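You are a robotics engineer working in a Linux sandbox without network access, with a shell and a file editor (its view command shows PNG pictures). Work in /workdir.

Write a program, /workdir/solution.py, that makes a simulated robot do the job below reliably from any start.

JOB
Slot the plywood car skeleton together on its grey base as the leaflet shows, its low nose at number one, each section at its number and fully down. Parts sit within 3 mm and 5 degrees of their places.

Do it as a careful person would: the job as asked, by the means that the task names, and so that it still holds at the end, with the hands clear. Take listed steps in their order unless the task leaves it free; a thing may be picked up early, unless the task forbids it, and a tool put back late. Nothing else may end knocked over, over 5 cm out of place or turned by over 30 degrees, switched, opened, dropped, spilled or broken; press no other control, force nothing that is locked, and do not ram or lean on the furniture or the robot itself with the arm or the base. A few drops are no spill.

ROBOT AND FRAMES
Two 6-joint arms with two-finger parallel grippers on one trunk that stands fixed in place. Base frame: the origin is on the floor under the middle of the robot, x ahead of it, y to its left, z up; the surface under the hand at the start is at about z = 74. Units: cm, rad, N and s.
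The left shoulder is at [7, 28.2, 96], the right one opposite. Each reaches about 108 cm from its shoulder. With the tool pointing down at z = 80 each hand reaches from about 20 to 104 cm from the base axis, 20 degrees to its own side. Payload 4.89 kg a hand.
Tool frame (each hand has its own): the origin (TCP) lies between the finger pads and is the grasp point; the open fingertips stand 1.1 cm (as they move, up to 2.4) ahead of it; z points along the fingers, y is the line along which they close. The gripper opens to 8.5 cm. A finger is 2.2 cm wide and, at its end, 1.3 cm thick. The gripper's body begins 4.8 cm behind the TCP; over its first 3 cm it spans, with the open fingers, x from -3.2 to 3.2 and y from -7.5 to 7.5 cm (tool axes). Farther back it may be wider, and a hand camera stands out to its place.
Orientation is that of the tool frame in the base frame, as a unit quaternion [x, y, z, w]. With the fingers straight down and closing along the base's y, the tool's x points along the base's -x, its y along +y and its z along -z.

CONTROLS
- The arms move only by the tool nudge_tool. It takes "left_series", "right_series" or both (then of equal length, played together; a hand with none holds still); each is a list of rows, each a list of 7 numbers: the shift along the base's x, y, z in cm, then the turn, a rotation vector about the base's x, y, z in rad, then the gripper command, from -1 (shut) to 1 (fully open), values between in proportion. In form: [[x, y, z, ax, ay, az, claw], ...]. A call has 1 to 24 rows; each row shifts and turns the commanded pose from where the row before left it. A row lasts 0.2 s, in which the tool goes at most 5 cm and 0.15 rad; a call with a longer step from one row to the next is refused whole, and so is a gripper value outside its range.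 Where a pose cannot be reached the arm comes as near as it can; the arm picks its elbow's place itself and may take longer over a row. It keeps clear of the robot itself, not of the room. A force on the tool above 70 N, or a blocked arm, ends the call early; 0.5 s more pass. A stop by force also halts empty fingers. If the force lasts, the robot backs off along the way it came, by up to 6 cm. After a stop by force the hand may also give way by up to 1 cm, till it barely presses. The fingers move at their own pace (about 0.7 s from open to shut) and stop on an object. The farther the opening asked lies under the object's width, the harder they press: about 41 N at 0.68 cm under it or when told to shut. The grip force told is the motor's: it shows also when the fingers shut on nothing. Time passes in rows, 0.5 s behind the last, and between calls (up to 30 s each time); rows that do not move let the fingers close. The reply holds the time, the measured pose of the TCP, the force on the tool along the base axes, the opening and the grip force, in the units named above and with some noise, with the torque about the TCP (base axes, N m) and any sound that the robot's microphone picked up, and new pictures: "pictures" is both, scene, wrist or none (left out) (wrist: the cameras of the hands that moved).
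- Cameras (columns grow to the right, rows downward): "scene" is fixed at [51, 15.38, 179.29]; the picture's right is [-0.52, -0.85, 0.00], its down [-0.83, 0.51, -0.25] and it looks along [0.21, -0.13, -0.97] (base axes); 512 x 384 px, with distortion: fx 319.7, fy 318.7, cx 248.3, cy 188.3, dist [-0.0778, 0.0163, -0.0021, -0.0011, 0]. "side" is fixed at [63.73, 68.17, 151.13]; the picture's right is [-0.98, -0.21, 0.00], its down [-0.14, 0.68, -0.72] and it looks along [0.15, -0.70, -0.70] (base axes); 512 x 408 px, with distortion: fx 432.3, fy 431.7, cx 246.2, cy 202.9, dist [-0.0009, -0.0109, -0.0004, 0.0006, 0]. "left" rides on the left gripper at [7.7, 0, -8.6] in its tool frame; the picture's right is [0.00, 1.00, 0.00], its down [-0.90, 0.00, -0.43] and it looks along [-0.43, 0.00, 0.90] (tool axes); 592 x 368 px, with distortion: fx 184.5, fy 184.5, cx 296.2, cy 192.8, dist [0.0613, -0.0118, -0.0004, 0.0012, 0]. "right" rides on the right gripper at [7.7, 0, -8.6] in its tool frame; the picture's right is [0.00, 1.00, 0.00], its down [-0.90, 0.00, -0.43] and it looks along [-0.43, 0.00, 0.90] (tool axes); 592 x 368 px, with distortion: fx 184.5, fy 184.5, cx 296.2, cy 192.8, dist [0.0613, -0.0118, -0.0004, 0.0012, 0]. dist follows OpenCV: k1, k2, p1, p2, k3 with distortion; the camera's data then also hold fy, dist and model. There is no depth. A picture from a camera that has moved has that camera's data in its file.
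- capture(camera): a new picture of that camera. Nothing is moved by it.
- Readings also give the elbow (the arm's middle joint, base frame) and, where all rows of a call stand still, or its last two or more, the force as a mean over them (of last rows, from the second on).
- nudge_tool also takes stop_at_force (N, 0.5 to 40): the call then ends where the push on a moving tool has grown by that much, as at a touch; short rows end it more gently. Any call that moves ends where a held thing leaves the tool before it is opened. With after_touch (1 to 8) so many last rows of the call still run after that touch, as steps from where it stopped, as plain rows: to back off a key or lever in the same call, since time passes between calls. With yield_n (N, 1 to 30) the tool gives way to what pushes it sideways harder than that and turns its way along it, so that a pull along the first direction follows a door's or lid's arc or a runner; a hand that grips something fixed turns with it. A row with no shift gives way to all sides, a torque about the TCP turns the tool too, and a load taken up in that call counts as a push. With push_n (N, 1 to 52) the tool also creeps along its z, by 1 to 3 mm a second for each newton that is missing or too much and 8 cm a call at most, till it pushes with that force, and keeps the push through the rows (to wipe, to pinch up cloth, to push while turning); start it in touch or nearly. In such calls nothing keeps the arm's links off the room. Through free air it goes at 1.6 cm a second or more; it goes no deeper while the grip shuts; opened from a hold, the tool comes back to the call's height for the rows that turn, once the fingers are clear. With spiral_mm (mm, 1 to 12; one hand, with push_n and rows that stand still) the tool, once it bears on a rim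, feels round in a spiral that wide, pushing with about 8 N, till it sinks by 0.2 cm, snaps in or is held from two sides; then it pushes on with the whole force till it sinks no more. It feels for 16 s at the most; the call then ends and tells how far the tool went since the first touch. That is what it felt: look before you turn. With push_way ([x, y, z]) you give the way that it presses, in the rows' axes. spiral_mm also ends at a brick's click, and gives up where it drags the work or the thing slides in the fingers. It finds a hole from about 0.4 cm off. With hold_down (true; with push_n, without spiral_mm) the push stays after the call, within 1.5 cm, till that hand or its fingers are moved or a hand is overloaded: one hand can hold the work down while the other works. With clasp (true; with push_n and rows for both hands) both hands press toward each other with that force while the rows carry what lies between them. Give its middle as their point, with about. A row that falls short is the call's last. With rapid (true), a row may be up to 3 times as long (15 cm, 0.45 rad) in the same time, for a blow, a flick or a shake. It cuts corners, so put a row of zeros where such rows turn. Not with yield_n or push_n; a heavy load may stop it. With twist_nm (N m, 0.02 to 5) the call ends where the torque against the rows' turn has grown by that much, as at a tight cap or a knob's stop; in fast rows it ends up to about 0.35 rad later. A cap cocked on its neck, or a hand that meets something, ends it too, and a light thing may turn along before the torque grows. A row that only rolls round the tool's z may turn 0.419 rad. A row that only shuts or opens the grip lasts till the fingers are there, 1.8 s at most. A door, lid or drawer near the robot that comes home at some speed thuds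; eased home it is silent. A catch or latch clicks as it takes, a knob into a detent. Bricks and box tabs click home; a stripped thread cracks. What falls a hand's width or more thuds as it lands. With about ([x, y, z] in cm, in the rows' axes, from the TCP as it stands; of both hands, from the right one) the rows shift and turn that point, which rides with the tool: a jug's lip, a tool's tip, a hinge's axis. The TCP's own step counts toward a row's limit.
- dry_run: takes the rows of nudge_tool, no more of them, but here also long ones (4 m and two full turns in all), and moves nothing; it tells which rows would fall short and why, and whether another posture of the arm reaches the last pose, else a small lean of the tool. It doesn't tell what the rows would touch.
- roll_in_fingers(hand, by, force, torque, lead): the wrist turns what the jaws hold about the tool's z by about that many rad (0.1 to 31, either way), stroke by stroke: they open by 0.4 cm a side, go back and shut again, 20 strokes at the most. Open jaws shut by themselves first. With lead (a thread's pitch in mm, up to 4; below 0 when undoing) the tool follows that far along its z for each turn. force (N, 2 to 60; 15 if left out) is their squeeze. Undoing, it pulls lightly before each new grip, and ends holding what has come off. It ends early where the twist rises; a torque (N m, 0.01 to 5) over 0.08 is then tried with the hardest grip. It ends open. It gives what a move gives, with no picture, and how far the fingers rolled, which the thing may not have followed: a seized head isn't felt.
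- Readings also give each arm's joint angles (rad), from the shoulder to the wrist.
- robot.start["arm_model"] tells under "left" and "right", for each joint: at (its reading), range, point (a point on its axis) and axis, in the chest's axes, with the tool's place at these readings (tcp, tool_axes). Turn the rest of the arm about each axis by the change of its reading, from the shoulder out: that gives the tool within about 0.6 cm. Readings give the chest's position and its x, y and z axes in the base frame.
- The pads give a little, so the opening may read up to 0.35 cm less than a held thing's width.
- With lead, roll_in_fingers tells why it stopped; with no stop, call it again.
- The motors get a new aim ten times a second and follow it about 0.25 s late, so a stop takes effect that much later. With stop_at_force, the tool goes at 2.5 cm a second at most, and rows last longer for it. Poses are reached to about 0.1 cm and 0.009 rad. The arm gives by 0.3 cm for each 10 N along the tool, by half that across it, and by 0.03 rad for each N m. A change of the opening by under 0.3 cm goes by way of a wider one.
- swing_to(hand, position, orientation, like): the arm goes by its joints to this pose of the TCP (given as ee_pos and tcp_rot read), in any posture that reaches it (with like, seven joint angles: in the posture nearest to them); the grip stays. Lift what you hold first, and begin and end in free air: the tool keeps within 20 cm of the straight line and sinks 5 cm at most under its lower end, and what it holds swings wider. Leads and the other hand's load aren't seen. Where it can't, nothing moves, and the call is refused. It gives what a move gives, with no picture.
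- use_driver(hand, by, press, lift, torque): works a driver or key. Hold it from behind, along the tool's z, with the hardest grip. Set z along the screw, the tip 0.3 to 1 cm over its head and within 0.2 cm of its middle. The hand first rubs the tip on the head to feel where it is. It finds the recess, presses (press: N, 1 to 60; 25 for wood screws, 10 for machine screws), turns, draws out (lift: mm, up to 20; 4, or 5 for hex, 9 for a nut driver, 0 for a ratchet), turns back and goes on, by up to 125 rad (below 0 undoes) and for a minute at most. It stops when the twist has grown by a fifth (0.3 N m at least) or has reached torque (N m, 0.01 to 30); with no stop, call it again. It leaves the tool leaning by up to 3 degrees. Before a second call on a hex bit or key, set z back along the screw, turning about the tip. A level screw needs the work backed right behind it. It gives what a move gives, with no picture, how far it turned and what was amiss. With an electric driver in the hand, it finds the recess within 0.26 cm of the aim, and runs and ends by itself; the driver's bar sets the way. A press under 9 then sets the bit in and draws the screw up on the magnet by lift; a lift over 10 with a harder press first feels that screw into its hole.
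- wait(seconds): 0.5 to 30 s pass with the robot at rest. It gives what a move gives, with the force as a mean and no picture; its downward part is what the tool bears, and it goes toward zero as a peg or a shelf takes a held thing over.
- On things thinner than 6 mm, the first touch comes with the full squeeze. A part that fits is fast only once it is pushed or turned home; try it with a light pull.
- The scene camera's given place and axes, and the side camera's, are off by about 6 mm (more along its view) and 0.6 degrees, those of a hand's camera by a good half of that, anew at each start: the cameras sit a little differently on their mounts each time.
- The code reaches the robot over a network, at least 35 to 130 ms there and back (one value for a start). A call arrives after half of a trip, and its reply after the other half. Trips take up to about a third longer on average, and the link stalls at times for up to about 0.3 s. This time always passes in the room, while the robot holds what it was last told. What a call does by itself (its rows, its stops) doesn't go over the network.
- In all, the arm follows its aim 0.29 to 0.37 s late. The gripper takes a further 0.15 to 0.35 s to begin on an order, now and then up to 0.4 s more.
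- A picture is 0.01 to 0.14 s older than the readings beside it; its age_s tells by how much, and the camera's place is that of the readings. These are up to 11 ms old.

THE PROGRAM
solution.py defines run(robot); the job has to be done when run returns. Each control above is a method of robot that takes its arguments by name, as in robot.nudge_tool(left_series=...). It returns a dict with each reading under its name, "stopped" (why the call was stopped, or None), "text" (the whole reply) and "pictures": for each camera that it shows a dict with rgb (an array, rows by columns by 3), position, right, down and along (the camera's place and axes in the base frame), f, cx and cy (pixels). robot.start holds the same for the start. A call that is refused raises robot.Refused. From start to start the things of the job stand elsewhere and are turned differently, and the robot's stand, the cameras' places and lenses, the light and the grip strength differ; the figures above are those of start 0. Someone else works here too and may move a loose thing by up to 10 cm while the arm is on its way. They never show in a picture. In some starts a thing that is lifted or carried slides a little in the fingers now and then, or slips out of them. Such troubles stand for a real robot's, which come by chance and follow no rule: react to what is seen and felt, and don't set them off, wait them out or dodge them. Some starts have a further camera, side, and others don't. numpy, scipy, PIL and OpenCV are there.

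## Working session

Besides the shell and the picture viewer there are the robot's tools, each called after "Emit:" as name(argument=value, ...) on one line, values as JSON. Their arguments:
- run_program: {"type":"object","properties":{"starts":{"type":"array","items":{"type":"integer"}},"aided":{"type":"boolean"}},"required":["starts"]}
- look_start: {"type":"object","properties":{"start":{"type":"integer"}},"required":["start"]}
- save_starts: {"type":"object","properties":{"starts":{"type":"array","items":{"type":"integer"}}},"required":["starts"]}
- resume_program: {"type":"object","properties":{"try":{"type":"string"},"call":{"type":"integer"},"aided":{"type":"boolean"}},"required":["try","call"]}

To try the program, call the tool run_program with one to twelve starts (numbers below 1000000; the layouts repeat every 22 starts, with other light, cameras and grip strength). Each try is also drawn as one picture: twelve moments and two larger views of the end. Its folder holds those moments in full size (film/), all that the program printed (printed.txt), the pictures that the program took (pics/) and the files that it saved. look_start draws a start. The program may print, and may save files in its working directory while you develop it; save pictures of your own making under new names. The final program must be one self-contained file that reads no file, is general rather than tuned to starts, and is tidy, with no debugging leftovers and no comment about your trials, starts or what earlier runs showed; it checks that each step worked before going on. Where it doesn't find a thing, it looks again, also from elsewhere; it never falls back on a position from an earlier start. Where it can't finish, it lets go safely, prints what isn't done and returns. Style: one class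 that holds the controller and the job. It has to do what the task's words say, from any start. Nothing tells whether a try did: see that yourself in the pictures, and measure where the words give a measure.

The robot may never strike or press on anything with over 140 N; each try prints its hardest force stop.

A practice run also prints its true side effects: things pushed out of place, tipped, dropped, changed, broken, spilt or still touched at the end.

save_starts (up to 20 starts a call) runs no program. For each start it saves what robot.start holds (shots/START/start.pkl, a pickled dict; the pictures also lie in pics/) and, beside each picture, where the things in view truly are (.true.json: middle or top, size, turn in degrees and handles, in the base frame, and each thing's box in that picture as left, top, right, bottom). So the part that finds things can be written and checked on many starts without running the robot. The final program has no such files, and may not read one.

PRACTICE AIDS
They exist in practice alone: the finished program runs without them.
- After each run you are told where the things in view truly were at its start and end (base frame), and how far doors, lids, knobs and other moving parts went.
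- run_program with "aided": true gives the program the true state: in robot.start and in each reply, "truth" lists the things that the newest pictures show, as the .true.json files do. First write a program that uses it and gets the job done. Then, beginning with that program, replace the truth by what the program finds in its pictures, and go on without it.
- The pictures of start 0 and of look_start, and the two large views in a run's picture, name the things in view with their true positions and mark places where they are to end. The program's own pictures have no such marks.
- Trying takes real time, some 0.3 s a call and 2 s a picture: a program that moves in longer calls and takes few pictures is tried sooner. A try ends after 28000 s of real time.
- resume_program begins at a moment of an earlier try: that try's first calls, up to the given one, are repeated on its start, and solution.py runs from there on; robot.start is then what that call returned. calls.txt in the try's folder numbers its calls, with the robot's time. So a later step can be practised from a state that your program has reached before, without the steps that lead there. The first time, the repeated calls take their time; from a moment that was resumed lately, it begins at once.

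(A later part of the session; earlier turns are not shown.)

```bash
cd /workdir && cat src/g_plan.py src/f_lost.py
```

```text
# ------------------------------------------------------------ choosing grips

PLY_GAPE, PASSING_GAPE, WHEEL_GAPE, WHEEL_RELEASE = 1.1, 2.6, 7.2, 6.3
STANDOFF, PASSING_STANDOFF, LETTING_GO = 2.8, 9.0, 1.2
DETOUR_COST = 14.0
MEETING_PLACE = (62.0, 0.0, 110.0)


def parked(hand):
    return shift(52, 46 * SIDE[hand], 102) @ DOWN


def way_out(pose):
    """The steepest way up within the plane between the pads."""
    return unit(UP - pose[2, 1] * pose[:3, 1])


def cheapest(options, further_cost):
    """The least cost and its option among (cost, option) pairs, when a further cost is added to each."""
    best = np.inf, None
    for cost, option in sorted(options, key=first):
        if cost >= best[0]:
            break
        best = min(best, (cost + further_cost(option), option), key=first)
    return best


def reach_cost(arm, pose):
    spare = min(posture(arm, pose)[0], posture(arm, shift(*STANDOFF * way_out(pose)) @ pose)[0])
    return np.inf if spare < 0.1 else 1.5 * max(0.0, 3.0 - spare)


def gap_cost(gap, wanted):
    return np.inf if gap < 0.08 else 6 * max(0.0, 1 - gap / wanted) ** 2


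def room_cost(clouds, solids, wanted):
    """The cost of the least gap between the clouds and the solids, given the gap that is wanted."""
    cloud = np.concatenate(clouds)
    cloud, least = cloud[cloud[:, 2] - cloud[:, 3] < BASE_TOP + 16], wanted
    for solid in solids:
        if least > 0:
            least = gaps(solid, cloud).min(initial=least)
    return gap_cost(least, wanted)


def meeting_cost(cloud, other, wanted):
    """The cost of the least gap between two clouds, given the gap that is wanted."""
    return gap_cost(np.min(cdist(cloud[:, :3], other[:, :3]) - cloud[:, 3:] - other[:, 3]) - 0.4, wanted)


def repeat_cost(tried, pose):
    """The cost of a pose like those that the fingers have tried before."""
    return sum(4.0 for other in tried if norm((pose - other) * (4, 4, 4, 1)) < 2.5)


def rims(plate):
    """Frames on a plate's rim where it can be taken, each with its z pointing outward."""
    places = np.arange(-14.7, 14.8, 4.2) if plate.colour is None else (0, -1.5, 1.5, -4.5, 4.5)
    return ([shift(x, 0, np.interp(x, plate.xs, plate.tops)) for x in places] + [shift(x) @ DOWN for x in places]
            + [shift(side * plate.xs[-1], 0, 4.0) @ turn("y", 90 * side) for side in (1, -1)])


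def pinches(plate, skews):
    """Ways to pinch a plate at its rim; skews are angles between it and the pads before they shut.

    pick is the tool's pose in the plate's frame before the pads shut, grip is the one after.
    """
    places = rims(plate)
    for lean, flip, depth in product(range(-60, 61, 10), (0, 180), (2.2, 1.6, 1.0)):
        tool = shift(z=-depth / 2) @ turn("y", lean) @ turn("z", flip) @ DOWN @ shift(z=-fingertips(2 * HALF_PLY))
        for skew in skews:
            pick, grip = (shift(z=-depth / 2) @ turn("x", angle) @ tool for angle in (skew, 0))
            cost = abs(lean) / 25 + (2.2 - depth) ** 2 + 3 * min(abs(skew), 3) + abs(skew) / 8
            for rim in places:
                yield SimpleNamespace(cost=cost + 0.25 * abs(rim[0, 3]), pick=rim @ pick, grip=rim @ grip,
                                      width=2 * HALF_PLY, gape=PLY_GAPE + round(abs(skew) / 20))


def scoops(plate):
    """Ways to take a plate that lies low: one finger goes just under its rim, and lifts it as the pads shut."""
    places, gape, side = rims(plate), 5.2, np.sign(plate.pose[2, 1])
    for lean, flip, skew, depth in product((0, 25, -25), (0, 180), range(30, 61, 10), (2.0, 1.4, 0.9)):
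        tool = shift(z=-depth) @ turn("y", lean) @ turn("z", flip) @ DOWN @ shift(z=-fingertips(gape))
        for rim in places:
            up = side * rim[1, 1]
            pick = shift(y=-up * HALF_PLY) @ turn("x", -up * skew) @ shift(y=up * (gape / 2 - 0.15)) @ tool
            yield SimpleNamespace(cost=10 + skew / 8 + abs(lean) / 25 + 2 * (2.2 - depth) ** 2 + 0.25 * abs(rim[0, 3]),
                                  pick=rim @ pick, grip=rim @ tool, width=2 * HALF_PLY, gape=gape)


def spans(plate):
    """Ways to take a lying plate between its foot and its top edge, where it is narrow enough."""
    places = (14.7, 10.5) if plate.colour is None else (0,)
    for x, side, flip, depth in product(places, (90, -90), (0, 180), (0.15, 0.8)):
        width = np.interp(x - 1.1, plate.xs, plate.tops)
        grip = (shift(x, 0, width / 2) @ turn("x", side) @ turn("z", flip) @ DOWN
                @ shift(z=HALF_PLY + depth - fingertips(width)))
        if width < FULL_OPENING - 0.6:
            yield SimpleNamespace(cost=(20 if plate.colour is None else 1) - depth, pick=grip, grip=grip, width=width, gape=min(width + 1.4, FULL_OPENING))


def plan_insertion(arm, solids, plate, goals, grip):
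    """The cost of the best of the goals for a plate that is held with a grip, and that goal."""
    def crowding(goal):
        return room_cost([arm_cloud(arm, goal @ grip, PLY_GAPE)], [altered(plate, pose=goal)] + solids, 0.35)

    return cheapest([(reach_cost(arm, goal @ grip), goal) for goal in goals], crowding)


def plan_plate(arms, solids, plate, goals, tried):
    """The best hand, hold and goal for a plate at rest, or None. With no goal it is to change hands first."""
    options = []
    for hold in [*pinches(plate, (0, 1.5, -1.5, 3, -3, 20, -20, 40, -40)), *scoops(plate), *spans(plate)]:
        pick = plate.pose @ hold.pick
        for hand in HANDS if pick[2, 2] < -0.4 else ():
            arm = arms[hand]
            cost = hold.cost + reach_cost(arm, pick) + repeat_cost(tried, pick)
            if cost < np.inf:
                options.append((cost + DETOUR_COST, altered(hold, hand=hand, goal=None)))
                options += [(cost + reach_cost(arm, goal @ hold.grip), altered(hold, hand=hand, goal=goal))
                            for goal in goals if hold.grip[2, 2] < -0.4]

    def crowding(plan):
        arm, pick = arms[plan.hand], plate.pose @ plan.pick
        above = shift(*STANDOFF * way_out(pick)) @ pick
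        cost = room_cost([arm_cloud(arm, pick, plan.gape)], [plate] + solids, 0.35)
        if cost < np.inf:
            others = [hand_cloud(pick, plan.width)] + [hand_cloud(shift(z=z) @ above, plan.gape) for z in (0, 3)]
            cost = max(cost, room_cost(others, solids, 0.35))
        if cost < np.inf and plan.goal is not None:
            end = plan.goal @ plan.grip
            cost += room_cost([arm_cloud(arm, end, PLY_GAPE)], [altered(plate, pose=plan.goal)] + solids, 0.35)
            cost += 0.1 * abs(posture(arm, pick)[1] - posture(arm, end)[1])
        return cost

    return cheapest(options, crowding)[1]


def plan_handover(arms, solids, plate, goals, giver, opening):
    """The other hand's hold on a held plate, with the plate's pose in the air for it and its goal; or None."""
    taker, giving = OTHER[giver], inv(plate.held)
    holds = [altered(hold, gape=PASSING_GAPE) for hold in pinches(plate, (0,)) if hold.grip[2, 2] < -0.4]
    holding = hand_cloud(giving, opening + LETTING_GO)

    def suitability(hold):
        cost = meeting_cost(holding, hand_cloud(hold.grip, hold.gape), 2.0)
        if cost == np.inf:
            return cost
        setting, hold.goal = plan_insertion(arms[taker], solids, plate, goals, hold.grip)
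        return cost + setting

    plan = cheapest([(hold.cost + 6 * (hold.grip[:3, 2] @ giving[:3, 2]) ** 2, hold) for hold in holds], suitability)[1]
    if plan is None:
        return None
    grips, openings = {giver: giving, taker: plan.grip}, {giver: FULL_OPENING, taker: plan.gape}

    def crowding(pose):
        cost = 0.0
        for hand, still in OTHER.items():
            obstacles = np.r_[arm_cloud(arms[still], pose @ grips[still], openings[still])[::-3], outline_cloud(plate, pose)]
            way = between(arms[hand], parked(hand), pose @ grips[hand] @ shift(z=-PASSING_STANDOFF), 8.0, 0.4)
            cost += max(meeting_cost(arm_cloud(arms[hand], step, openings[hand])[::-3], obstacles, 5.0)
                        + reach_cost(arms[hand], step) for step in way)
        links = [arm_cloud(arms[hand], pose @ grips[hand], openings[hand]) for hand in HANDS]
        return cost + meeting_cost(*(cloud[cloud[:, 3] == ARM_RADIUS] for cloud in links), 10.0)

    middle = shift(*-(giving + plan.grip)[:3, 3] / 2)
    poses = [shift(*MEETING_PLACE) @ twist(vector) @ middle for vector in Rotation.random(3000, 0).as_rotvec()]
    plan.pose = cheapest([(sum(reach_cost(arms[hand], tool) + 4 * (1 + tool[2, 2]) ** 2 + 4 * SIDE[hand] * tool[1, 2] + 4
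                               for hand in HANDS for tool in [pose @ grips[hand]]), pose)
                          for pose in poses if all((pose @ grip)[2, 2] < 0 for grip in grips.values())], crowding)[1]
    return None if plan.pose is None else plan


def wheel_holds(lying):
    """Ways to take a wheel across its tread; grip is the tool's pose in its frame. The hub should show to the camera."""
    def hold(cost, grip):
        edge_on = abs(unit(carry(grip, CAMERA_PLACE))[1]) < 0.25
        return SimpleNamespace(cost=cost + 3 * edge_on, grip=grip, width=2 * RADIUS, gape=WHEEL_GAPE)

    for flip in (90, -90):
        straight = turn("z", flip) @ DOWN
        if lying:
            for pitch, side in product(range(40, 91, 10), (1, -1)):
                leaning = turn("x", side * pitch) @ straight
                corners = carry(leaning, [(x, 0, fingertips(2 * RADIUS)) for x in (1.1, -1.1)])
                lowest = corners[np.argmax(side * corners[:, 1])]
                yield hold(1 + min(pitch - 35, 90 - pitch) / 20,
                           shift(*(0.5 * side * AXLE - lowest * (0, 1, pitch < 65))) @ leaning)
        else:
            for pitch, back in product(range(-40, 41, 10), (0.4, 1.1)):
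                yield hold(abs(pitch) / 25 + back, turn("x", pitch) @ straight @ shift(z=-back))


def wheel_approach(arm, solids, wheel, grip, gape, tried=()):
    """The cost of the best way to bring a grip onto a wheel at rest, and the wheel's frame for it."""
    def crowding(frame):
        pose = frame @ grip
        cost = room_cost([arm_cloud(arm, pose, gape), hand_cloud(pose, 2 * RADIUS)], solids, 0.7)
        sight = np.linspace((*carry(pose, CAMERA_PLACE) + 6 * UP, 0), (*wheel[:3, 3] + UP, 0), 60)
        return cost + any(gaps(solid, sight).min() < 0 for solid in solids) if cost < np.inf else cost

    rolls = [(0, roll) for roll in range(0, 360, 20)] if is_lying(wheel) else [(abs(r) / 12, r) for r in (0, -10, 10, -20, 20)]
    frames = [(cost, wheel @ turn("y", roll)) for cost, roll in rolls]
    return cheapest([(cost + reach_cost(arm, frame @ grip) + repeat_cost(tried, frame @ grip), frame)
                     for cost, frame in frames], crowding)


def plan_seating(arm, solids, seats, grip):
    """The cost of standing a wheel that is held with a grip on the first of the seats that it can, and its frame there."""
    upright = turn("y", np.degrees(np.arctan2(grip[0, 2], -grip[2, 2])))
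    for detours, seat in enumerate(seats):
        cost, frame = min((wheel_approach(arm, solids, seat @ turn("z", flip) @ upright, grip, WHEEL_RELEASE)
                           for flip in (0, 180)), key=first)
        if frame is not None:
            return cost + detours * DETOUR_COST, frame
    return np.inf, None


def plan_wheel(arms, solids, wheels, seats, tried):
    """The best wheel, hand and hold for the seats, or None. A wheel that is in the way of the first seat goes first."""
    holds = {lying: list(wheel_holds(lying)) for lying in (False, True)}

    @lru_cache(None)
    def seating(hand, lying, index):
        return plan_seating(arms[hand], solids, seats, holds[lying][index].grip)[0]

    def complete(plan):
        cost = seating(plan.hand, is_lying(plan.wheel), plan.index)
        if cost == np.inf:
            return cost
        others = [wheel_solid(wheel) for wheel in wheels if wheel is not plan.wheel]
        picking, plan.frame = wheel_approach(arms[plan.hand], solids + others, plan.wheel, plan.grip, plan.gape, tried)
        return picking + cost

    options = []
    for wheel, hand in product(wheels, HANDS):
        distance = norm((wheel - seats[0])[:2, 3])
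        far = np.interp(distance, (0, 9, 13, 100), (0, 1, 16, 17)) + max(0.0, -SIDE[hand] * wheel[1, 3]) / 50
        options += [(hold.cost + far, altered(hold, wheel=wheel, hand=hand, index=index))
                    for index, hold in enumerate(holds[is_lying(wheel)])]
    return cheapest(options, complete)[1]


# ------------------------------------------------- finding a plate in any pose

GRAIN = 0.35
DISC_DROP, DISC_RADIUS = 1.3, 0.9


def edge_tensors(view):
    """For each pixel a tensor T, such that t T t is high where an edge along the direction t shows there."""
    logs = cv2.GaussianBlur(np.log(view.image + 20), None, 0.7)
    rises = np.gradient(logs, axis=1) + 1j * np.gradient(logs, axis=0)
    doubled = np.sum(rises ** 2, 2)
    strength, angle = np.sqrt(np.abs(doubled)).astype(np.float32), np.angle(doubled) / 2
    weight = np.clip(strength / 0.05 - 0.3, 0, 1) * (strength / (cv2.dilate(strength, np.ones((3, 3))) + 1e-6)) ** 4
    rows, columns = np.indices(angle.shape)
    rays = unit(np.dstack([(np.dstack([columns, rows]) - view.centre) / view.focal, np.ones_like(angle)]))
    across = unit(np.cross(rays, np.dstack([-np.sin(angle), np.cos(angle), 0 * angle])))
    along, across = np.cross(across, rays) @ view.pose[:3, :3].T, across @ view.pose[:3, :3].T
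    tensors = (weight * view.free)[..., None] * (pair_products(along) - pair_products(across))
    return cv2.GaussianBlur(tensors.astype(np.float32), None, 1.0)


def pair_products(vectors):
    """The products of the parts of vectors, scaled so that two such rows multiply to the squared dot product."""
    return np.concatenate([vectors ** 2, 2 ** 0.5 * vectors * np.roll(vectors, 1, -1)], -1)


def disc_likeness(view, colour):
    """For each pixel, how much it looks like a small patch of a colour on plywood."""
    logs = np.log(view.image + 20)
    wanted = np.log(colour + 20) - np.log(CUT_EDGE + 20)
    change = cv2.GaussianBlur(logs, None, 1.5) - np.log(cv2.medianBlur(view.image.astype(np.uint8), 25) + 20.0)
    miss = change - 0.8 * wanted
    scale = np.hypot(norm(chroma(wanted)), 0.3 * wanted.mean())
    return np.clip(1 - np.hypot(norm(chroma(miss), axis=2), 0.3 * miss.mean(2)) / scale / 0.8, 0, 1).astype(np.float32)


def evidence(views, plates, colour, cells):
    """What the views show in each cell that the known plates do not explain: edge tensors, and the colour."""
    rims = np.concatenate([carry(plate.pose, plate.points) for plate in plates] + [np.zeros((0, 3))])
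    total, count = np.zeros(cells.shape[:-1] + (7,), np.float32), np.full(cells.shape[:-1], 2.0, np.float32)
    for view in views:
        fresh = altered(view, free=view.free * (depth_map(view, rims, 5) == FAR))
        patches = 0 * view.free if colour is None else disc_likeness(view, colour)
        local = carry(inv(view.pose), cells).astype(np.float32)
        places = pixels(view, local)
        shown = in_sight(fresh, places, norm(local, axis=-1))
        total[shown] += sample(np.dstack([edge_tensors(fresh), patches]), places[shown])
        count += shown
    return total / count[..., None]


def search_plate(views, kit, plate, others):
    """Likely poses of a plate that is somewhere on the table, the best first.

    Poses are drawn at random around its last known one, and then climb up the evidence.
    """
    random = np.random.default_rng(int(views[-1].image.sum()))
    ranges = (np.arange(low, high, GRAIN) for low, high in carry(kit, [(-14, -28, -2.8), (34, 42, 17)]).T)
    cells = np.stack(np.meshgrid(*ranges, indexing="ij"), -1)
    local = carry(inv(kit), cells)
    buried = local[..., 2] < support(local) - 0.3
    field = evidence(views, others, plate.colour, cells)
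    anchor = (plate.tops.max() / 2 if plate.colour is None else plate.tops.max() - DISC_DROP) * UP
    every = len(plate.points) // 70
    points, along = plate.points[::every] - anchor, plate.along[::every]

    def scores(table, axes, places):
        def at(spots):
            index = np.round((spots - cells[0, 0, 0]) / GRAIN).astype(np.int32)
            return table[np.ravel_multi_index(np.moveaxis(index, -1, 0), buried.shape, mode="clip")]

        frames = axes.transpose(0, 2, 1)
        tensors = at(points @ frames + places[:, None])[..., :6]
        return np.einsum("nkc,nkc->n", tensors, pair_products(along @ frames)) / len(points) + 0.3 * at(places)[:, 6]

    shifts, turns = ((25, 1.5, 8), (1.2, 0.025, 0.04)) if plate.colour is None else ((35, 35, 15), (9, 9, 9))
    middle = (*carry(plate.pose, anchor)[:2], kit[2, 3] + 4)
    chance = ~buried / np.prod(1 + ((cells - middle) / shifts) ** 2, -1) ** 2
    chance = (chance * (1.0 if plate.colour is None else field[..., 6] ** 4 + 1e-12)).ravel()
    places = cells.reshape(-1, 3)[random.choice(len(chance), 60000, p=chance / chance.sum())]
    axes = plate.pose[:3, :3] @ Rotation.from_euler("xyz", turns * random.standard_t(2, places.shape)).as_matrix()
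    sway = 1.3 / np.array([plate.tops.max() / 2, plate.xs[-1], plate.xs[-1]])
    for blur, count, rounds in ((0.8, 2000, 40), (0.45, 500, 50), (0.2, 150, 60)):
        table = gaussian_filter(field, (blur / GRAIN,) * 3 + (0,)) * (1 + 3 * blur)
        table[buried, :3] = -0.5
        table = table.reshape(-1, 7)
        best = np.concatenate([scores(table, axes[k:k + 5000], places[k:k + 5000]) for k in range(0, len(axes), 5000)])
        ranked = np.argsort(-best)
        kinds = np.round(np.c_[places, 3 * axes[:, :, 2]][ranked] / blur)
        kept = ranked[np.resize(np.sort(np.unique(kinds, axis=0, return_index=True)[1]), count)]
        axes, places, best = axes[kept], places[kept], best[kept]
        for _ in range(rounds):
            steps = random.normal(0, blur, (count, 6)) * (random.random((count, 6)) < 0.5)
            tried = axes @ Rotation.from_rotvec(sway * steps[:, 3:]).as_matrix(), places + steps[:, :3]
            gains = scores(table, *tried)
            better = gains > best
            axes[better], places[better], best[better] = tried[0][better], tried[1][better], gains[better]
    poses = np.tile(np.eye(4), (count, 1, 1))
    poses[:, :3, :3], poses[:, :3, 3] = axes, places - axes @ anchor
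    distinct = []
    for pose in poses[np.argsort(-best)]:
        if all(misfit(plate, pose, other) > 0.7 + 0.15 * len(distinct) for other in distinct):
            distinct.append(pose)
    return distinct


def locate_plate(views, kit, plate, others):
    """How well the views show a plate at best, and where. Its last pose, its home and its place are tried first."""
    def score(pose, shares):
        facing = np.abs(unit(carry(inv(pose), [view.pose[:3, 3] for view in views]))[:, 1])
        return mean_of_best(shares * (facing > 0.12), 4) * all(norm((pose - other.pose)[:3, 3]) > 0.35 for other in others)

    def best_fit(guesses):
        fits = [fit_plate(views, plate, guess, 0.6, [plate_outline]) for guess in guesses]
        return max([(score(*fit), fit[0]) for fit in fits], key=first)

    fit = best_fit([plate.pose] + [match_crest(views, plate, [holder])[1] for holder in kit @ [plate.home, plate.seats[0]]])
    return fit if fit[0] > 0.72 else max(fit, best_fit(search_plate(views, kit, plate, others)[:16]), key=first)
```

```bash
cd /workdir && sed -n 298,325p src/h_job.py; cat src/zz_drops.txt w/t_h1.py src/z_dev.py src/c_kit.py src/d_wheel.py; cat w/wset.py w/rundata.py w/sub.py
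```

```text
    def follow_base(self, views):
        """Measures the base anew, since its board slides on the table when it is pushed."""
        views = self.screened(views)
        kit, sure = fit_base(views, self.kit)
        if not sure:
            matches = [match_base(view, self.kit, 12, range(-30, 31, 3), 0.3) for view in views]
            kit, sure = fit_base(views, max(matches, key=first)[1])
        if sure:
            for plate in self.resting():
                plate.pose = kit @ inv(self.kit) @ plate.pose
            self.kit = kit

    def find_wheels(self, views):
        """Finds the seated and the loose wheels; returns how many are accounted for.

        A wheel that was seen seated counts as gone only if its pocket looks empty and a loose one too many shows.
        """
        views, emptied = self.screened(views), []
        for pocket in self.pockets:
            pose, share = fit_wheel(views, self.kit @ pocket.seat, 0.6, 0.3, 0.02)
            if share > 0.55 and is_seated(pose, self.kit @ pocket.seat):
                pocket.placed = True
            elif pocket.placed:
                emptied.append((share, pocket))
        seated = [self.kit @ pocket.seat for pocket in self.pockets if pocket.placed]
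        fits = [fit_wheel(views, guess, 1.0, 0.5, 0.08) for guess in self.loose_wheels + spot_wheels(views, self.kit)]
        wheels = []
        for pose, share in sorted(fits, key=lambda fit: -fit[1]):

# ---- dev: practise recovery by opening the fingers on the way
_DROP = {}; _RNG = [None]; _INHAUL = [False]
_haul = SkeletonBuilder.haul; _follow = SkeletonBuilder.follow
def _haul_drop(b, hand, goal):
    name = getattr(b.loads[hand], 'name', None) or [p.name for p in b.pockets if not p.placed][0]
    _INHAUL[0] = name if _DROP.get(name, 0) > 0 else False
    try: _haul(b, hand, goal)
    finally: _INHAUL[0] = False
def _follow_drop(b, hand, poses):
    if not _INHAUL[0]: return _follow(b, hand, poses)
    name = _INHAUL[0]; _DROP[name] -= 1
    poses = [b.pose(hand)] + poses + [poses[-1]] * 3
    steps = [np.append(e[:3, 3] - s[:3, 3], rotvec(e @ inv(s))) for s, e in zip(poses, poses[1:])]
    steps = [st / c for st in steps for c in [int(max(norm(st[:3]) / 2.5, norm(st[3:]) / 0.148)) + 1] for _ in range(c)]
    k = _RNG[0].integers(0, len(steps) - 2)
    g = min((b.opening(hand) + 0.6) / 4.25 - 1, 1)
    rows = [list(map(float, st)) + [-1.0 if i < k else float(g)] for i, st in enumerate(steps[:k + 4])]
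    _log('   DROP', name, k, len(steps))
    for f in range(0, len(rows), 24): b.readings = b.robot.nudge_tool(**{hand + '_series': rows[f:f + 24]})
    b.play(hand, [STILL] * 6)
SkeletonBuilder.haul = _haul_drop; SkeletonBuilder.follow = _follow_drop
_unf = SkeletonBuilder.unfinished; _bld = SkeletonBuilder.build
def _build(b):
    rng = _RNG[0] = np.random.default_rng(int(abs(b.readings['left_ee_pos'][0]) * 1000) + _SEED)
    _DROP.clear(); keep = {'A': 2, 'B': 6, 'C': 13}[_MODE[-1]]
    for m, stage in zip('ABC', (b.profiles, b.pockets, b.sections)):
        for p in stage: _DROP[p.name] = int(m in _MODE)
    names = [p.name for p in (b.profiles + b.pockets + b.sections)[:keep]]
    SkeletonBuilder.unfinished = lambda s: [x for x in _unf(s) if x[1].name in names and (len(x[1].setbacks) < 6 or x[0] is s.profiles)]
    _bld(b); b.look('scene')
SkeletonBuilder.build = _build
from rundata import *
st=SimpleNamespace(**pickle.load(open('/workdir/runs/022_start35/state.pkl','rb')))
class B(SkeletonBuilder):
    def pose(s,hand): return s.at
    def opening(s,hand): return s.op
    def follow(s,hand,poses):
        l=s.loads[hand]; print('   ',len(poses),' '.join('%.0f,%.0f,%.1f'%(*carry(inv(s.kit)@p@l.held,l.points).mean(0)[:2],carry(inv(s.kit)@p@l.held,l.points)[:,2].min()) for p in poses[::2]+poses[-1:]))
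for x,y in ((72,.5),(77,10.5)):
    b=B.__new__(B); kit=b.kit=shift(x,y,76); b.arms=st.arms; b.loads=dict.fromkeys(HANDS); b.gapes=dict.fromkeys(HANDS,0)
    b.profiles=[make_profile('a',1),make_profile('b',-1)]; b.sections=[make_section(n) for n in range(1,8)]
    b.pockets=[SimpleNamespace(seat=shift(x,y,RADIUS)@LENGTHWISE,placed=False) for x,y in POCKETS]; b.loose_wheels=[]
    for p,hx in zip(b.profiles,PROFILE_HOLDERS): p.pose=kit@shift(hx,0,BOARD)@LENGTHWISE; p.resting=True
    for s,k in zip(b.sections,(1,3,6,4,5,2,0)): s.pose=kit@shift(*SECTION_HOLDERS[k],BOARD)@LENGTHWISE; s.resting=True
    for p in b.profiles+b.sections:
        if p is b.sections[0]:
            b.loose_wheels=[kit@shift(3.5,-36,-1.3)@turn('x',90),kit@shift(22,-26,1.5)@turn('z',57),kit@shift(-6,-23,1.5)@turn('z',-131),kit@shift(19,-35,.7)@turn('z',86)]
            for q in b.pockets:
                seats=(kit@q.seat,kit@RELAY); pl=plan_wheel(b.arms,b.solids(),b.loose_wheels,seats,[])
                b.loose_wheels=[w for w in b.loose_wheels if w is not pl.wheel]
                l=b.loads[pl.hand]=SimpleNamespace(held=inv(pl.grip),points=RADIUS*circle(12)[:,[0,2,1]]); b.op=5.4; b.at=shift(z=2.8)@pl.frame@pl.grip
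                goal=plan_seating(b.arms[pl.hand],b.surroundings(),seats,pl.grip)[1]
                print('wheel',pl.hand,pl.index,(goal@pl.grip)[:3,2].round(1)); t=time.time(); b.haul(pl.hand,goal); b.loads[pl.hand]=None; q.placed=True
        t=time.time(); pl=plan_plate(b.arms,b.surroundings(p),p,list(kit@p.seats),[]); t1=time.time()
        p.resting=False; p.held=inv(pl.grip); b.loads[pl.hand]=p; b.op=.4; b.at=shift(z=2.8)@p.pose@pl.grip
        print(p.name,pl.hand,round(pl.cost,1),f'{t1-t:.1f}s'); b.haul(pl.hand,pl.goal); b.loads[pl.hand]=None
        p.pose=kit@p.seats[0]; p.resting=True
    print(time.time()-t1)


# ---- dev logging
import time as _time, traceback as _tb, json as _json, pickle as _pk
np.set_printoptions(precision=2, suppress=True, linewidth=200)
_LOG = []; _B = [None]; _N = [0]; _VIEWS = []
def _log(*a):
    _LOG.append(' '.join(str(x) for x in a))
    with open('log.txt', 'a') as f: f.write(_LOG[-1] + '\n')
def _k(P):
    Q = inv(_B[0].kit) @ P
    return f'{Q[:3,3]} x{Q[:3,0].round(2).tolist()} y{Q[:3,1].round(2).tolist()} z{Q[:3,2].round(2).tolist()}'
class _Spy:
    def __init__(s, robot): s.r = robot; s.start = robot.start; s.Refused = robot.Refused
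    def __getattr__(s, name):
        f = getattr(s.r, name)
        def g(**k):
            _N[0] += 1
            r = f(**k)
            if name == 'capture':
                _log(f'#{_N[0]} capture {k["camera"]}')
                s.truth = r.get('truth')
                return r
            hs = [h for h in HANDS if h + '_series' in k] or [_B[0].holder() or 'left']
            h = hs[0]; rows = np.array(k.get(h + '_series', [[0] * 7]))
            ex = [l[:170] for l in r['text'].split('\n') if not l.startswith(('left_', 'right_', 'chest', 'time', 'truth')) and 'joints allow' not in l]
            o = {a: b for a, b in k.items() if 'series' not in a}
            _log(f'#{_N[0]} t{r["time"]:.0f} {h[0].upper()} n{len(rows)} d{rows[:,:3].sum(0)} r{norm(rows[:,3:6].sum(0)):.3f} g{(rows[-1,6]+1)*4.25:.1f} {o or ""} -> {carry(inv(_B[0].kit), r[h+"_ee_pos"])} F{r.get(h+"_mean force",r[h+"_wrist_force"])} T{r[h+"_ft_torque"]} o{r[h+"_opening"]} {r[h+"_grip_force"]}N', *ex)
            return r
        return g
_OV = [0]
def _overlay(views, outline, frames, tag):
    for v, fr in list(zip(views, frames))[:3]:
        e = outline(inv(fr)[:3, 3]); p = pixels(v, carry(fr, e[:, 0]))
        if not np.isfinite(p).all(): continue
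        H, W = v.image.shape[:2]
        lo = np.clip(p.min(0) - 25, 0, (W - 40, H - 40)).astype(int); hi = np.maximum(np.clip(p.max(0) + 25, 0, (W, H)).astype(int), lo + 40)
        z = max(1, min(5, int(900 / (hi - lo).max())))
        im = cv2.resize(v.image[lo[1]:hi[1], lo[0]:hi[0]].astype(np.uint8), None, fx=z, fy=z, interpolation=cv2.INTER_CUBIC)
        for q in (p - lo + 0.5) * z - 0.5: cv2.circle(im, tuple(int(round(c)) for c in q), 1, (255, 0, 255), -1)
        _OV[0] += 1
        cv2.imwrite(f'ov_{_N[0]:03d}_{_OV[0]}_{tag}.jpg', im[:, :, ::-1])
def _wrapfit(name, outl):
    f = globals()[name]
    def g(views, *a, **k):
        pose, share = f(views, *a, **k)
        vs = views if isinstance(views, list) else [views]
        guess = [x for x in a if isinstance(x, np.ndarray)][0]; d = inv(guess) @ pose
        nm = getattr(a[0], 'name', '')
        if name != 'fit_wheel' or len(vs) == 1 or share > 0.6:
            _log(f'   {name} {nm} share {np.round(1.0 * share, 2)} moved {d[:3,3]} {np.degrees(rotvec(d))}', f'misfit {misfit(a[0], pose, guess):.2f}' if nm else '', 'at', _k(pose) if name != 'fit_base' else '')
        if len(vs) <= 3 and outl: _overlay(vs, lambda eye: outl(a, eye), [inv(v.pose) @ pose for v in vs], name[4:])
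        if name == 'fit_facing':
            kit, sh = fit_pose(_B[0].screened(vs), base_outline, _B[0].kit, (1.0, 1.0, 0, 0, 0, 0.03), (0.8, 0.5, 0.3, 0.2, 0.2)); d = inv(_B[0].kit) @ kit
            _log(f'     base in that view {sh} {d[:2,3]} {np.degrees(rotvec(d))[2]:.2f}')
        return pose, share
    globals()[name] = g
_wrapfit('fit_facing', lambda a, eye: plate_outline(a[0], eye))
_wrapfit('fit_plate', lambda a, eye: plate_outline(a[0], eye))
_wrapfit('fit_standing', lambda a, eye: crest_outline(a[0], eye))
_wrapfit('fit_wheel', lambda a, eye: wheel_outline(eye))
_wrapfit('fit_base', None)
def _wrapplan(name):
    f = globals()[name]
    def g(*a, **k):
        t = _time.process_time(); p = f(*a, **k)
        if name == 'match_crest': _log(f'   match_crest {a[1].name} {p[0]:.2f}')
        elif name == 'locate_plate': _log(f'   {name} {p[0]:.2f} {_k(p[1])} ({_time.process_time()-t:.0f}s)')
        elif p is None: _log(f'   {name} None ({_time.process_time()-t:.0f}s)')
        else: _log(f'   {name} ({_time.process_time()-t:.0f}s)', *[f'{n}={np.round(v,1) if isinstance(v,float) else v}' for n, v in vars(p).items() if not isinstance(v, np.ndarray)], 'grip', p.grip[:3, 3], p.grip[:3, 2])
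        return p
    globals()[name] = g
for _n in ('plan_plate', 'plan_handover', 'plan_wheel', 'locate_plate', 'match_crest'): _wrapplan(_n)
def _wrapstep(name):
    f = getattr(SkeletonBuilder, name)
    def g(self, *a, **k):
        _log('==', name, *[getattr(x, 'name', x) for x in a if not isinstance(x, (list, np.ndarray)) and not callable(x)])
        try: return f(self, *a, **k)
        except Exception as e:
            _log('!!', name, repr(e)[:200]); raise
    setattr(SkeletonBuilder, name, g)
for _n in [n for n in vars(SkeletonBuilder) if n.startswith(('place_', 'find_', 'put_', 'hand_over', 'inspect', 'survey'))]: _wrapstep(_n)
_look = SkeletonBuilder.look
def _looked(self, camera):
    _VIEWS.append((_N[0] + 1, camera, self.opening(camera) if camera in HANDS else None)); return _look(self, camera)
SkeletonBuilder.look = _looked
def run(robot):
    _LOG.clear(); _N[0] = 0; _VIEWS.clear()
    b = _B[0] = SkeletonBuilder(_Spy(robot))
    try: b.build()
    except Exception:
        _log(_tb.format_exc()); print(_tb.format_exc()[-300:])
    finally:
        _log('kit', b.kit[:3, 3], rotvec(b.kit)[2])
        _pk.dump(dict(kit=b.kit, mounts=b.mounts, arms=b.arms, plates=b.profiles + b.sections, pockets=b.pockets, loose=b.loose_wheels, views=_VIEWS), open('state.pkl', 'wb'))
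        open('log.txt', 'w').write('\n'.join(_LOG) + '\n')
        print('calls', _N[0], 'time', b.readings['time'], *[l[3:100].replace('RuntimeError', '') for l in _LOG if l.startswith(('!! place', '!! insp', '!! put', '!! surv', 'DROP'))][:10], sep=' | ')


# ------------------------------------------------------------------- the kit

TOLERANCE = 0.28
BASE_TOP = 76.0
TABLE, BOARD, TABLE_EDGE = -2.0, -1.2, -17.0
BASE_HALF = (9.08, 18.18)
BOARD_CORNERS = np.array([(-10.15, -31.0), (24.35, 38.0)])
STATIONS = 12.6 - 4.2 * np.arange(7)
NUMBER_X, NUMBER_RADIUS = -7.89, 0.96
NUMBER_COLOURS = np.array([(235, 80, 75), (245, 160, 95), (245, 235, 100), (105, 190, 100),
                           (80, 120, 215), (160, 90, 180), (70, 70, 70)], float)
CAR_X, FORK_HEIGHT = 1.0, 2.6
POCKETS = [(CAR_X + x, y) for x in (6.4, -6.4) for y in (10.5, -10.5)]
WHEEL_HOLDERS = [(x, -26.0) for x in (-5.0, 3.0, 11.0, 19.0)]
PROFILE_HOLDERS = (15.1, 20.6)
SECTION_HOLDERS = [(-7.0 + 4.7 * k, 29.0) for k in range(7)]
LENGTHWISE = turn("z", 90)
GREY, WOOD = np.array([128.0, 128.0, 130.0]), np.array([215.0, 182.0, 135.0])


def base_outline(eye):
    """The rims of the coloured numbers, and the sides of the plate that stand out against the board."""
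    rim = circle(16)
    edges = [edge_points((NUMBER_X, y, 0.03) + NUMBER_RADIUS * rim, np.cross(UP, rim), rim, chroma(GREY - colour))
             for y, colour in zip(STATIONS, NUMBER_COLOURS[:6])]
    for axis, sign in product((0, 1), (1, -1)):
        if sign * eye[axis] < BASE_HALF[axis]:
            out, along = sign * np.eye(3)[axis], np.eye(3)[1 - axis]
            steps = np.arange(-15.0, 15.1) if axis == 0 else np.r_[-6:-3.4:0.5, 0:2.1:0.5, 5.5:6.6:0.5]
            points = BASE_HALF[axis] * out + steps[:, None] * along - 0.06 * UP
            edges.append(edge_points(points, along, out, chroma(WOOD - GREY)))
    return np.concatenate(edges)


def match_base(view, around, radius, yaws, grain):
    """The best match of the plate's drawing in a view seen from above: its score and frame."""
    def tints(colours):
        logs = np.log(colours + 20)
        return (chroma(logs) + 0.08 * logs).astype(np.float32)

    xs, ys = np.arange(-10, 11.5, grain), np.arange(-20.5, 20.6, grain)
    x, y, _ = lattice(xs, ys).transpose(2, 0, 1)
    drawing = np.where(((np.abs(x) < BASE_HALF[0]) & (np.abs(y) < BASE_HALF[1]))[..., None], GREY, WOOD)
    for station, colour in zip(STATIONS, NUMBER_COLOURS):
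        drawing[np.hypot(x - NUMBER_X, y - station) < NUMBER_RADIUS] = colour
    area = lattice(np.arange(xs[0] - radius, xs[-1] + radius, grain), np.arange(ys[0] - radius, ys[-1] + radius, grain))
    matches = []
    for yaw in yaws:
        frame = around @ turn("z", yaw)
        colours, shown = look_up(view, carry(frame, area))
        picture = tints(np.where(shown[..., None], colours, (WOOD + GREY) / 2))
        scores = cv2.matchTemplate(picture, tints(drawing), cv2.TM_CCOEFF_NORMED)
        i, j = np.unravel_index(scores.argmax(), scores.shape)
        matches.append((scores[i, j], frame @ shift(i * grain - radius, j * grain - radius)))
    return max(matches, key=first)


def calibrate(views, kit):
    """The base's frame and the true seat of each hand's camera on its mount, from their views of the base."""
    def frame(params):
        return kit @ shift(*params[:3]) @ twist(params[3] * UP)

    def mount(params, camera):
        return nudged(params[4 + 6 * HANDS.index(camera):])

    spread = [2.0, 2.0, 1.0, 0.1] + [0.4, 0.4, 0.7, 0.007, 0.007, 0.007] * len(HANDS)
    params, shares = fit_edges(
        views, base_outline, lambda params, view: inv(view.pose @ mount(params, view.camera)) @ frame(params),
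        spread, (2.5, 1.8, 1.2, 0.8, 0.5, 0.3, 0.2, 0.2))
    return frame(params), {camera: mount(params, camera) for camera in HANDS}, shares


def fit_base(views, guess):
    """The base's frame after it has slid a little, and whether the views bear that out."""
    kit, shares = fit_pose(views, base_outline, guess, (1.0, 1.0, 0, 0, 0, 0.03), (1.2, 0.8, 0.5, 0.3, 0.2, 0.2))
    return kit, mean_of_best(shares, 2) > 0.62


# -------------------------------------------------------------------- wheels

RADIUS, HALF_TREAD, FILLET, HUB, HUB_FACE = 2.7, 0.7, 0.25, 1.81, 0.7
AXLE = np.array([0.0, 1.0, 0.0])
# Where a wheel is stood, in reach of both hands, when it has to be gripped anew.
RELAY = shift(-7.6, 0, RADIUS) @ LENGTHWISE


def support(place):
    """The height of what lies under places of the kit frame."""
    flat = np.asarray(place)[..., :2]
    on_board = ((flat > BOARD_CORNERS[0]) & (flat < BOARD_CORNERS[1])).all(-1)
    return np.where((np.abs(flat) < BASE_HALF).all(-1), 0.0, np.where(on_board, BOARD, TABLE))


def wheel_rims(eye, count):
    """Spokes' directions, and for each eye the face (1 or -1) whose rim is the outline there."""
    spokes = circle(count)[:, [0, 2, 1]]
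    near = np.where(eye[..., 1:2] > 0, 1.0, -1.0)
    return spokes, near, np.where(eye @ spokes.T > RADIUS, -near, near)


def wheel_outline(eye):
    """The dark tyre with its rounded rims against the surroundings, and the light hub inside it."""
    spokes, near, face = wheel_rims(eye, 48)
    hub = edge_points(HUB * spokes + HUB_FACE * near * AXLE, np.cross(spokes, AXLE), spokes, -WOOD)
    if abs(eye[1]) < HALF_TREAD:
        facing = spokes @ eye > RADIUS
        spokes, face = np.concatenate([spokes, spokes[facing]]), np.concatenate([face, -face[facing]])
    along, sides = np.cross(spokes, AXLE), face[:, None] * AXLE
    core = (RADIUS - FILLET) * spokes + (HALF_TREAD - FILLET) * sides
    outward = unit(np.cross(along, core - eye))
    outward *= np.sign(np.sum(outward * (spokes + sides), 1, keepdims=True))
    tyre = edge_points(core + FILLET * outward, along, outward, (1, 1, 1))
    return np.concatenate([tyre, hub]) if abs(eye[1]) - HALF_TREAD > 0.12 * norm(eye) else tyre


def wheel_scores(views, poses):
    """How much the views show a wheel at each pose, from about -1 to 1."""
    axes, centres = poses[:, :3, :3], poses[:, :3, 3]
    total, weights = np.zeros(len(poses)), np.full(len(poses), 0.3)
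    for view in views:
        eye = view.pose[:3, 3]
        used = look_up(view, centres)[1]
        if not used.any():
            continue
        local = np.einsum("nji,nj->ni", axes[used], eye - centres[used])
        spokes, near, face = wheel_rims(local, 10)
        sides = face[..., None] * AXLE
        rings = np.array([(RADIUS - 0.45) * spokes + 0.3 * sides, (RADIUS + 0.5) * spokes + 1.2 * sides,
                          1.0 * spokes + HALF_TREAD * near[..., None] * AXLE])
        (tyre, around, hub), shown = look_up(view, rings @ axes[used].transpose(0, 2, 1) + centres[used, None])
        dark = np.log(tyre[..., 0] + 10)
        outline = np.clip((np.log(around[..., 0] + 10) - dark) / 0.5, -1, 1).mean(1)
        middle = np.clip((hub[..., 0] - hub[..., 2] - tyre[..., 0] + tyre[..., 2]) / 30, -1, 1).mean(1)
        facing = np.clip(2 * np.abs(unit(local)[:, 1]) - 0.4, 0, 1)
        brown = np.clip((tyre[..., 0] - tyre[..., 2]) / (tyre[..., 0] + 10) / 0.4, 0, 1).mean(1)
        weight = shown.all((0, 2)) * np.clip(view.focal[0] / norm(local, axis=1) / 4, 0, 1.5)
        total[used] += weight * ((outline + facing * middle) / (1 + facing) - 0.5 * brown)
        weights[used] += weight
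    return total / weights


def spot_wheels(views, kit):
    """Poses of what may be standing or lying wheels on the table."""
    grid = lattice(np.arange(-12.5, 40.5, 0.5), np.arange(-39.0, 53.0, 0.5))
    grid[..., 2] = support(grid)
    standing = [shift(z=RADIUS) @ turn("z", yaw) for yaw in range(0, 180, 15)]
    wheels = []
    for stances, tyre in ((standing, [(0, 0, 2 * RADIUS - 0.5)]),
                          ([shift(z=HALF_TREAD) @ turn("x", 90)], 2.25 * circle(6) + 1.2 * UP)):
        points, total, weights = carry(kit, grid[:, :, None] + tyre), 0.0, 0.3
        for view in views:
            colours, shown = look_up(view, points)
            darkness = np.clip(np.log(np.percentile(view.image[::4, ::4, 0], 80) / (colours[..., 0] + 1)), 0, 1.5)
            total, weights = total + np.sum(darkness * shown, -1), weights + shown.sum(-1)
        darkness = total / weights
        dark = (darkness > 0.4) & (darkness > 0.75 * cv2.dilate(darkness, np.ones((7, 7))))
        places = grid[dark][np.argsort(-darkness[dark])[:4000]]
        poses = (kit @ np.reshape([shift(*place) for place in places], (-1, 1, 4, 4)) @ stances).reshape(-1, 4, 4)
        scores = wheel_scores(views, poses)
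        for _ in range(24):
            if scores.max(initial=0) > 0.25:
                wheels.append(poses[scores.argmax()])
                scores[norm(poses[:, :2, 3] - wheels[-1][:2, 3], axis=1) < 1.8] = 0
    return wheels


def fit_wheel(views, guess, slack, rise, tilt):
    """A wheel's pose fitted to the views, and the share of its outline that fits in the best of them.

    slack, rise and tilt are how far the guess may be off on the level, in height and in slope.
    """
    def pose(params):
        return shift(*params[:3]) @ spun(guess, params[3:] - (params[3:] @ guess[:3, 1]) * guess[:3, 1])

    params, shares = fit_edges(views, wheel_outline, lambda params, view: inv(view.pose) @ pose(params),
                               (slack, slack, rise, tilt, tilt, 0.3), (slack, 0.6, 0.4, 0.3, 0.2))
    return pose(params), mean_of_best(shares, 2)


def is_lying(wheel):
    return abs(wheel[2, 1]) > 0.7


def is_seated(wheel, seat):
    return norm((wheel - seat)[:3, 3]) < TOLERANCE and norm(np.cross(wheel[:3, 1], seat[:3, 1])) < np.radians(5)
from rundata import *
import re
TRUTH={'021_start2':[(72.9,7.6,76.7,-86)],'021_start9':[(73.9,1.6,78.7,74),(78.2,-23,77.5,179),(78.6,-24.9,77.5,-178),(97.5,-17.4,76.7,-78)],
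'021_start11':[(71.6,-6.3,78.7,-75),(91.7,-27.1,75.5,31),(99.1,-18.1,74.7,97)],'021_start12':[(78,7,78.6,89),(82.3,-14.8,77.5,103)],'021_start14':[(72.4,-1.8,78.5,-99),(121.7,-23.6,76.7,-171)],'021_start16':[(71,-5.5,78.7,-90)],
'021_start4':[(88.7,-17.2,77.5,-45),(95,-19,77.5,-139),(82.3,14.3,76.3,115)]}
def builder(r):
    st=load_run(r)
    b=SkeletonBuilder.__new__(SkeletonBuilder)
    b.kit=st.kit;b.arms=st.arms;b.profiles=st.plates[:2];b.sections=st.plates[2:];b.pockets=st.pockets;b.loose_wheels=[];b.tried_grips=[]
    L=open('/workdir/runs/'+r+'/log.txt').read().split('\n')
    i=max(k for k,l in enumerate(L) if l.startswith('== inspect')); ns=[]
    for l in L[i+1:]:
        if l.startswith(('== place','== put')): break
        m=re.match(r'#(\d+) capture',l)
        if m: ns.append(int(m[1]))
    b.views=[v for v in st.views if v.n in ns]
    return b
from env import *
import pickle
def load_run(r):
    r='/workdir/runs/'+r; st=SimpleNamespace(**pickle.load(open(r+'/state.pkl','rb')))
    fs=[f for f in sorted(glob.glob(r+'/pics/*.png')) if '/000_' not in f]; V=[]
    for f,(n,c,o) in zip(fs,st.views):
        assert c in f
        v=make_view(c,pic(f),o); v.pose=v.pose@st.mounts.get(c,np.eye(4)); v.n=n; v.file=f; V.append(v)
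    st.views=V; return st
def sub(path, old, new, count=1):
    path='/workdir/src/'+path; s=open(path).read(); assert old in s, (path, old[:70]); open(path,'w').write(s.replace(old,new,count))
```

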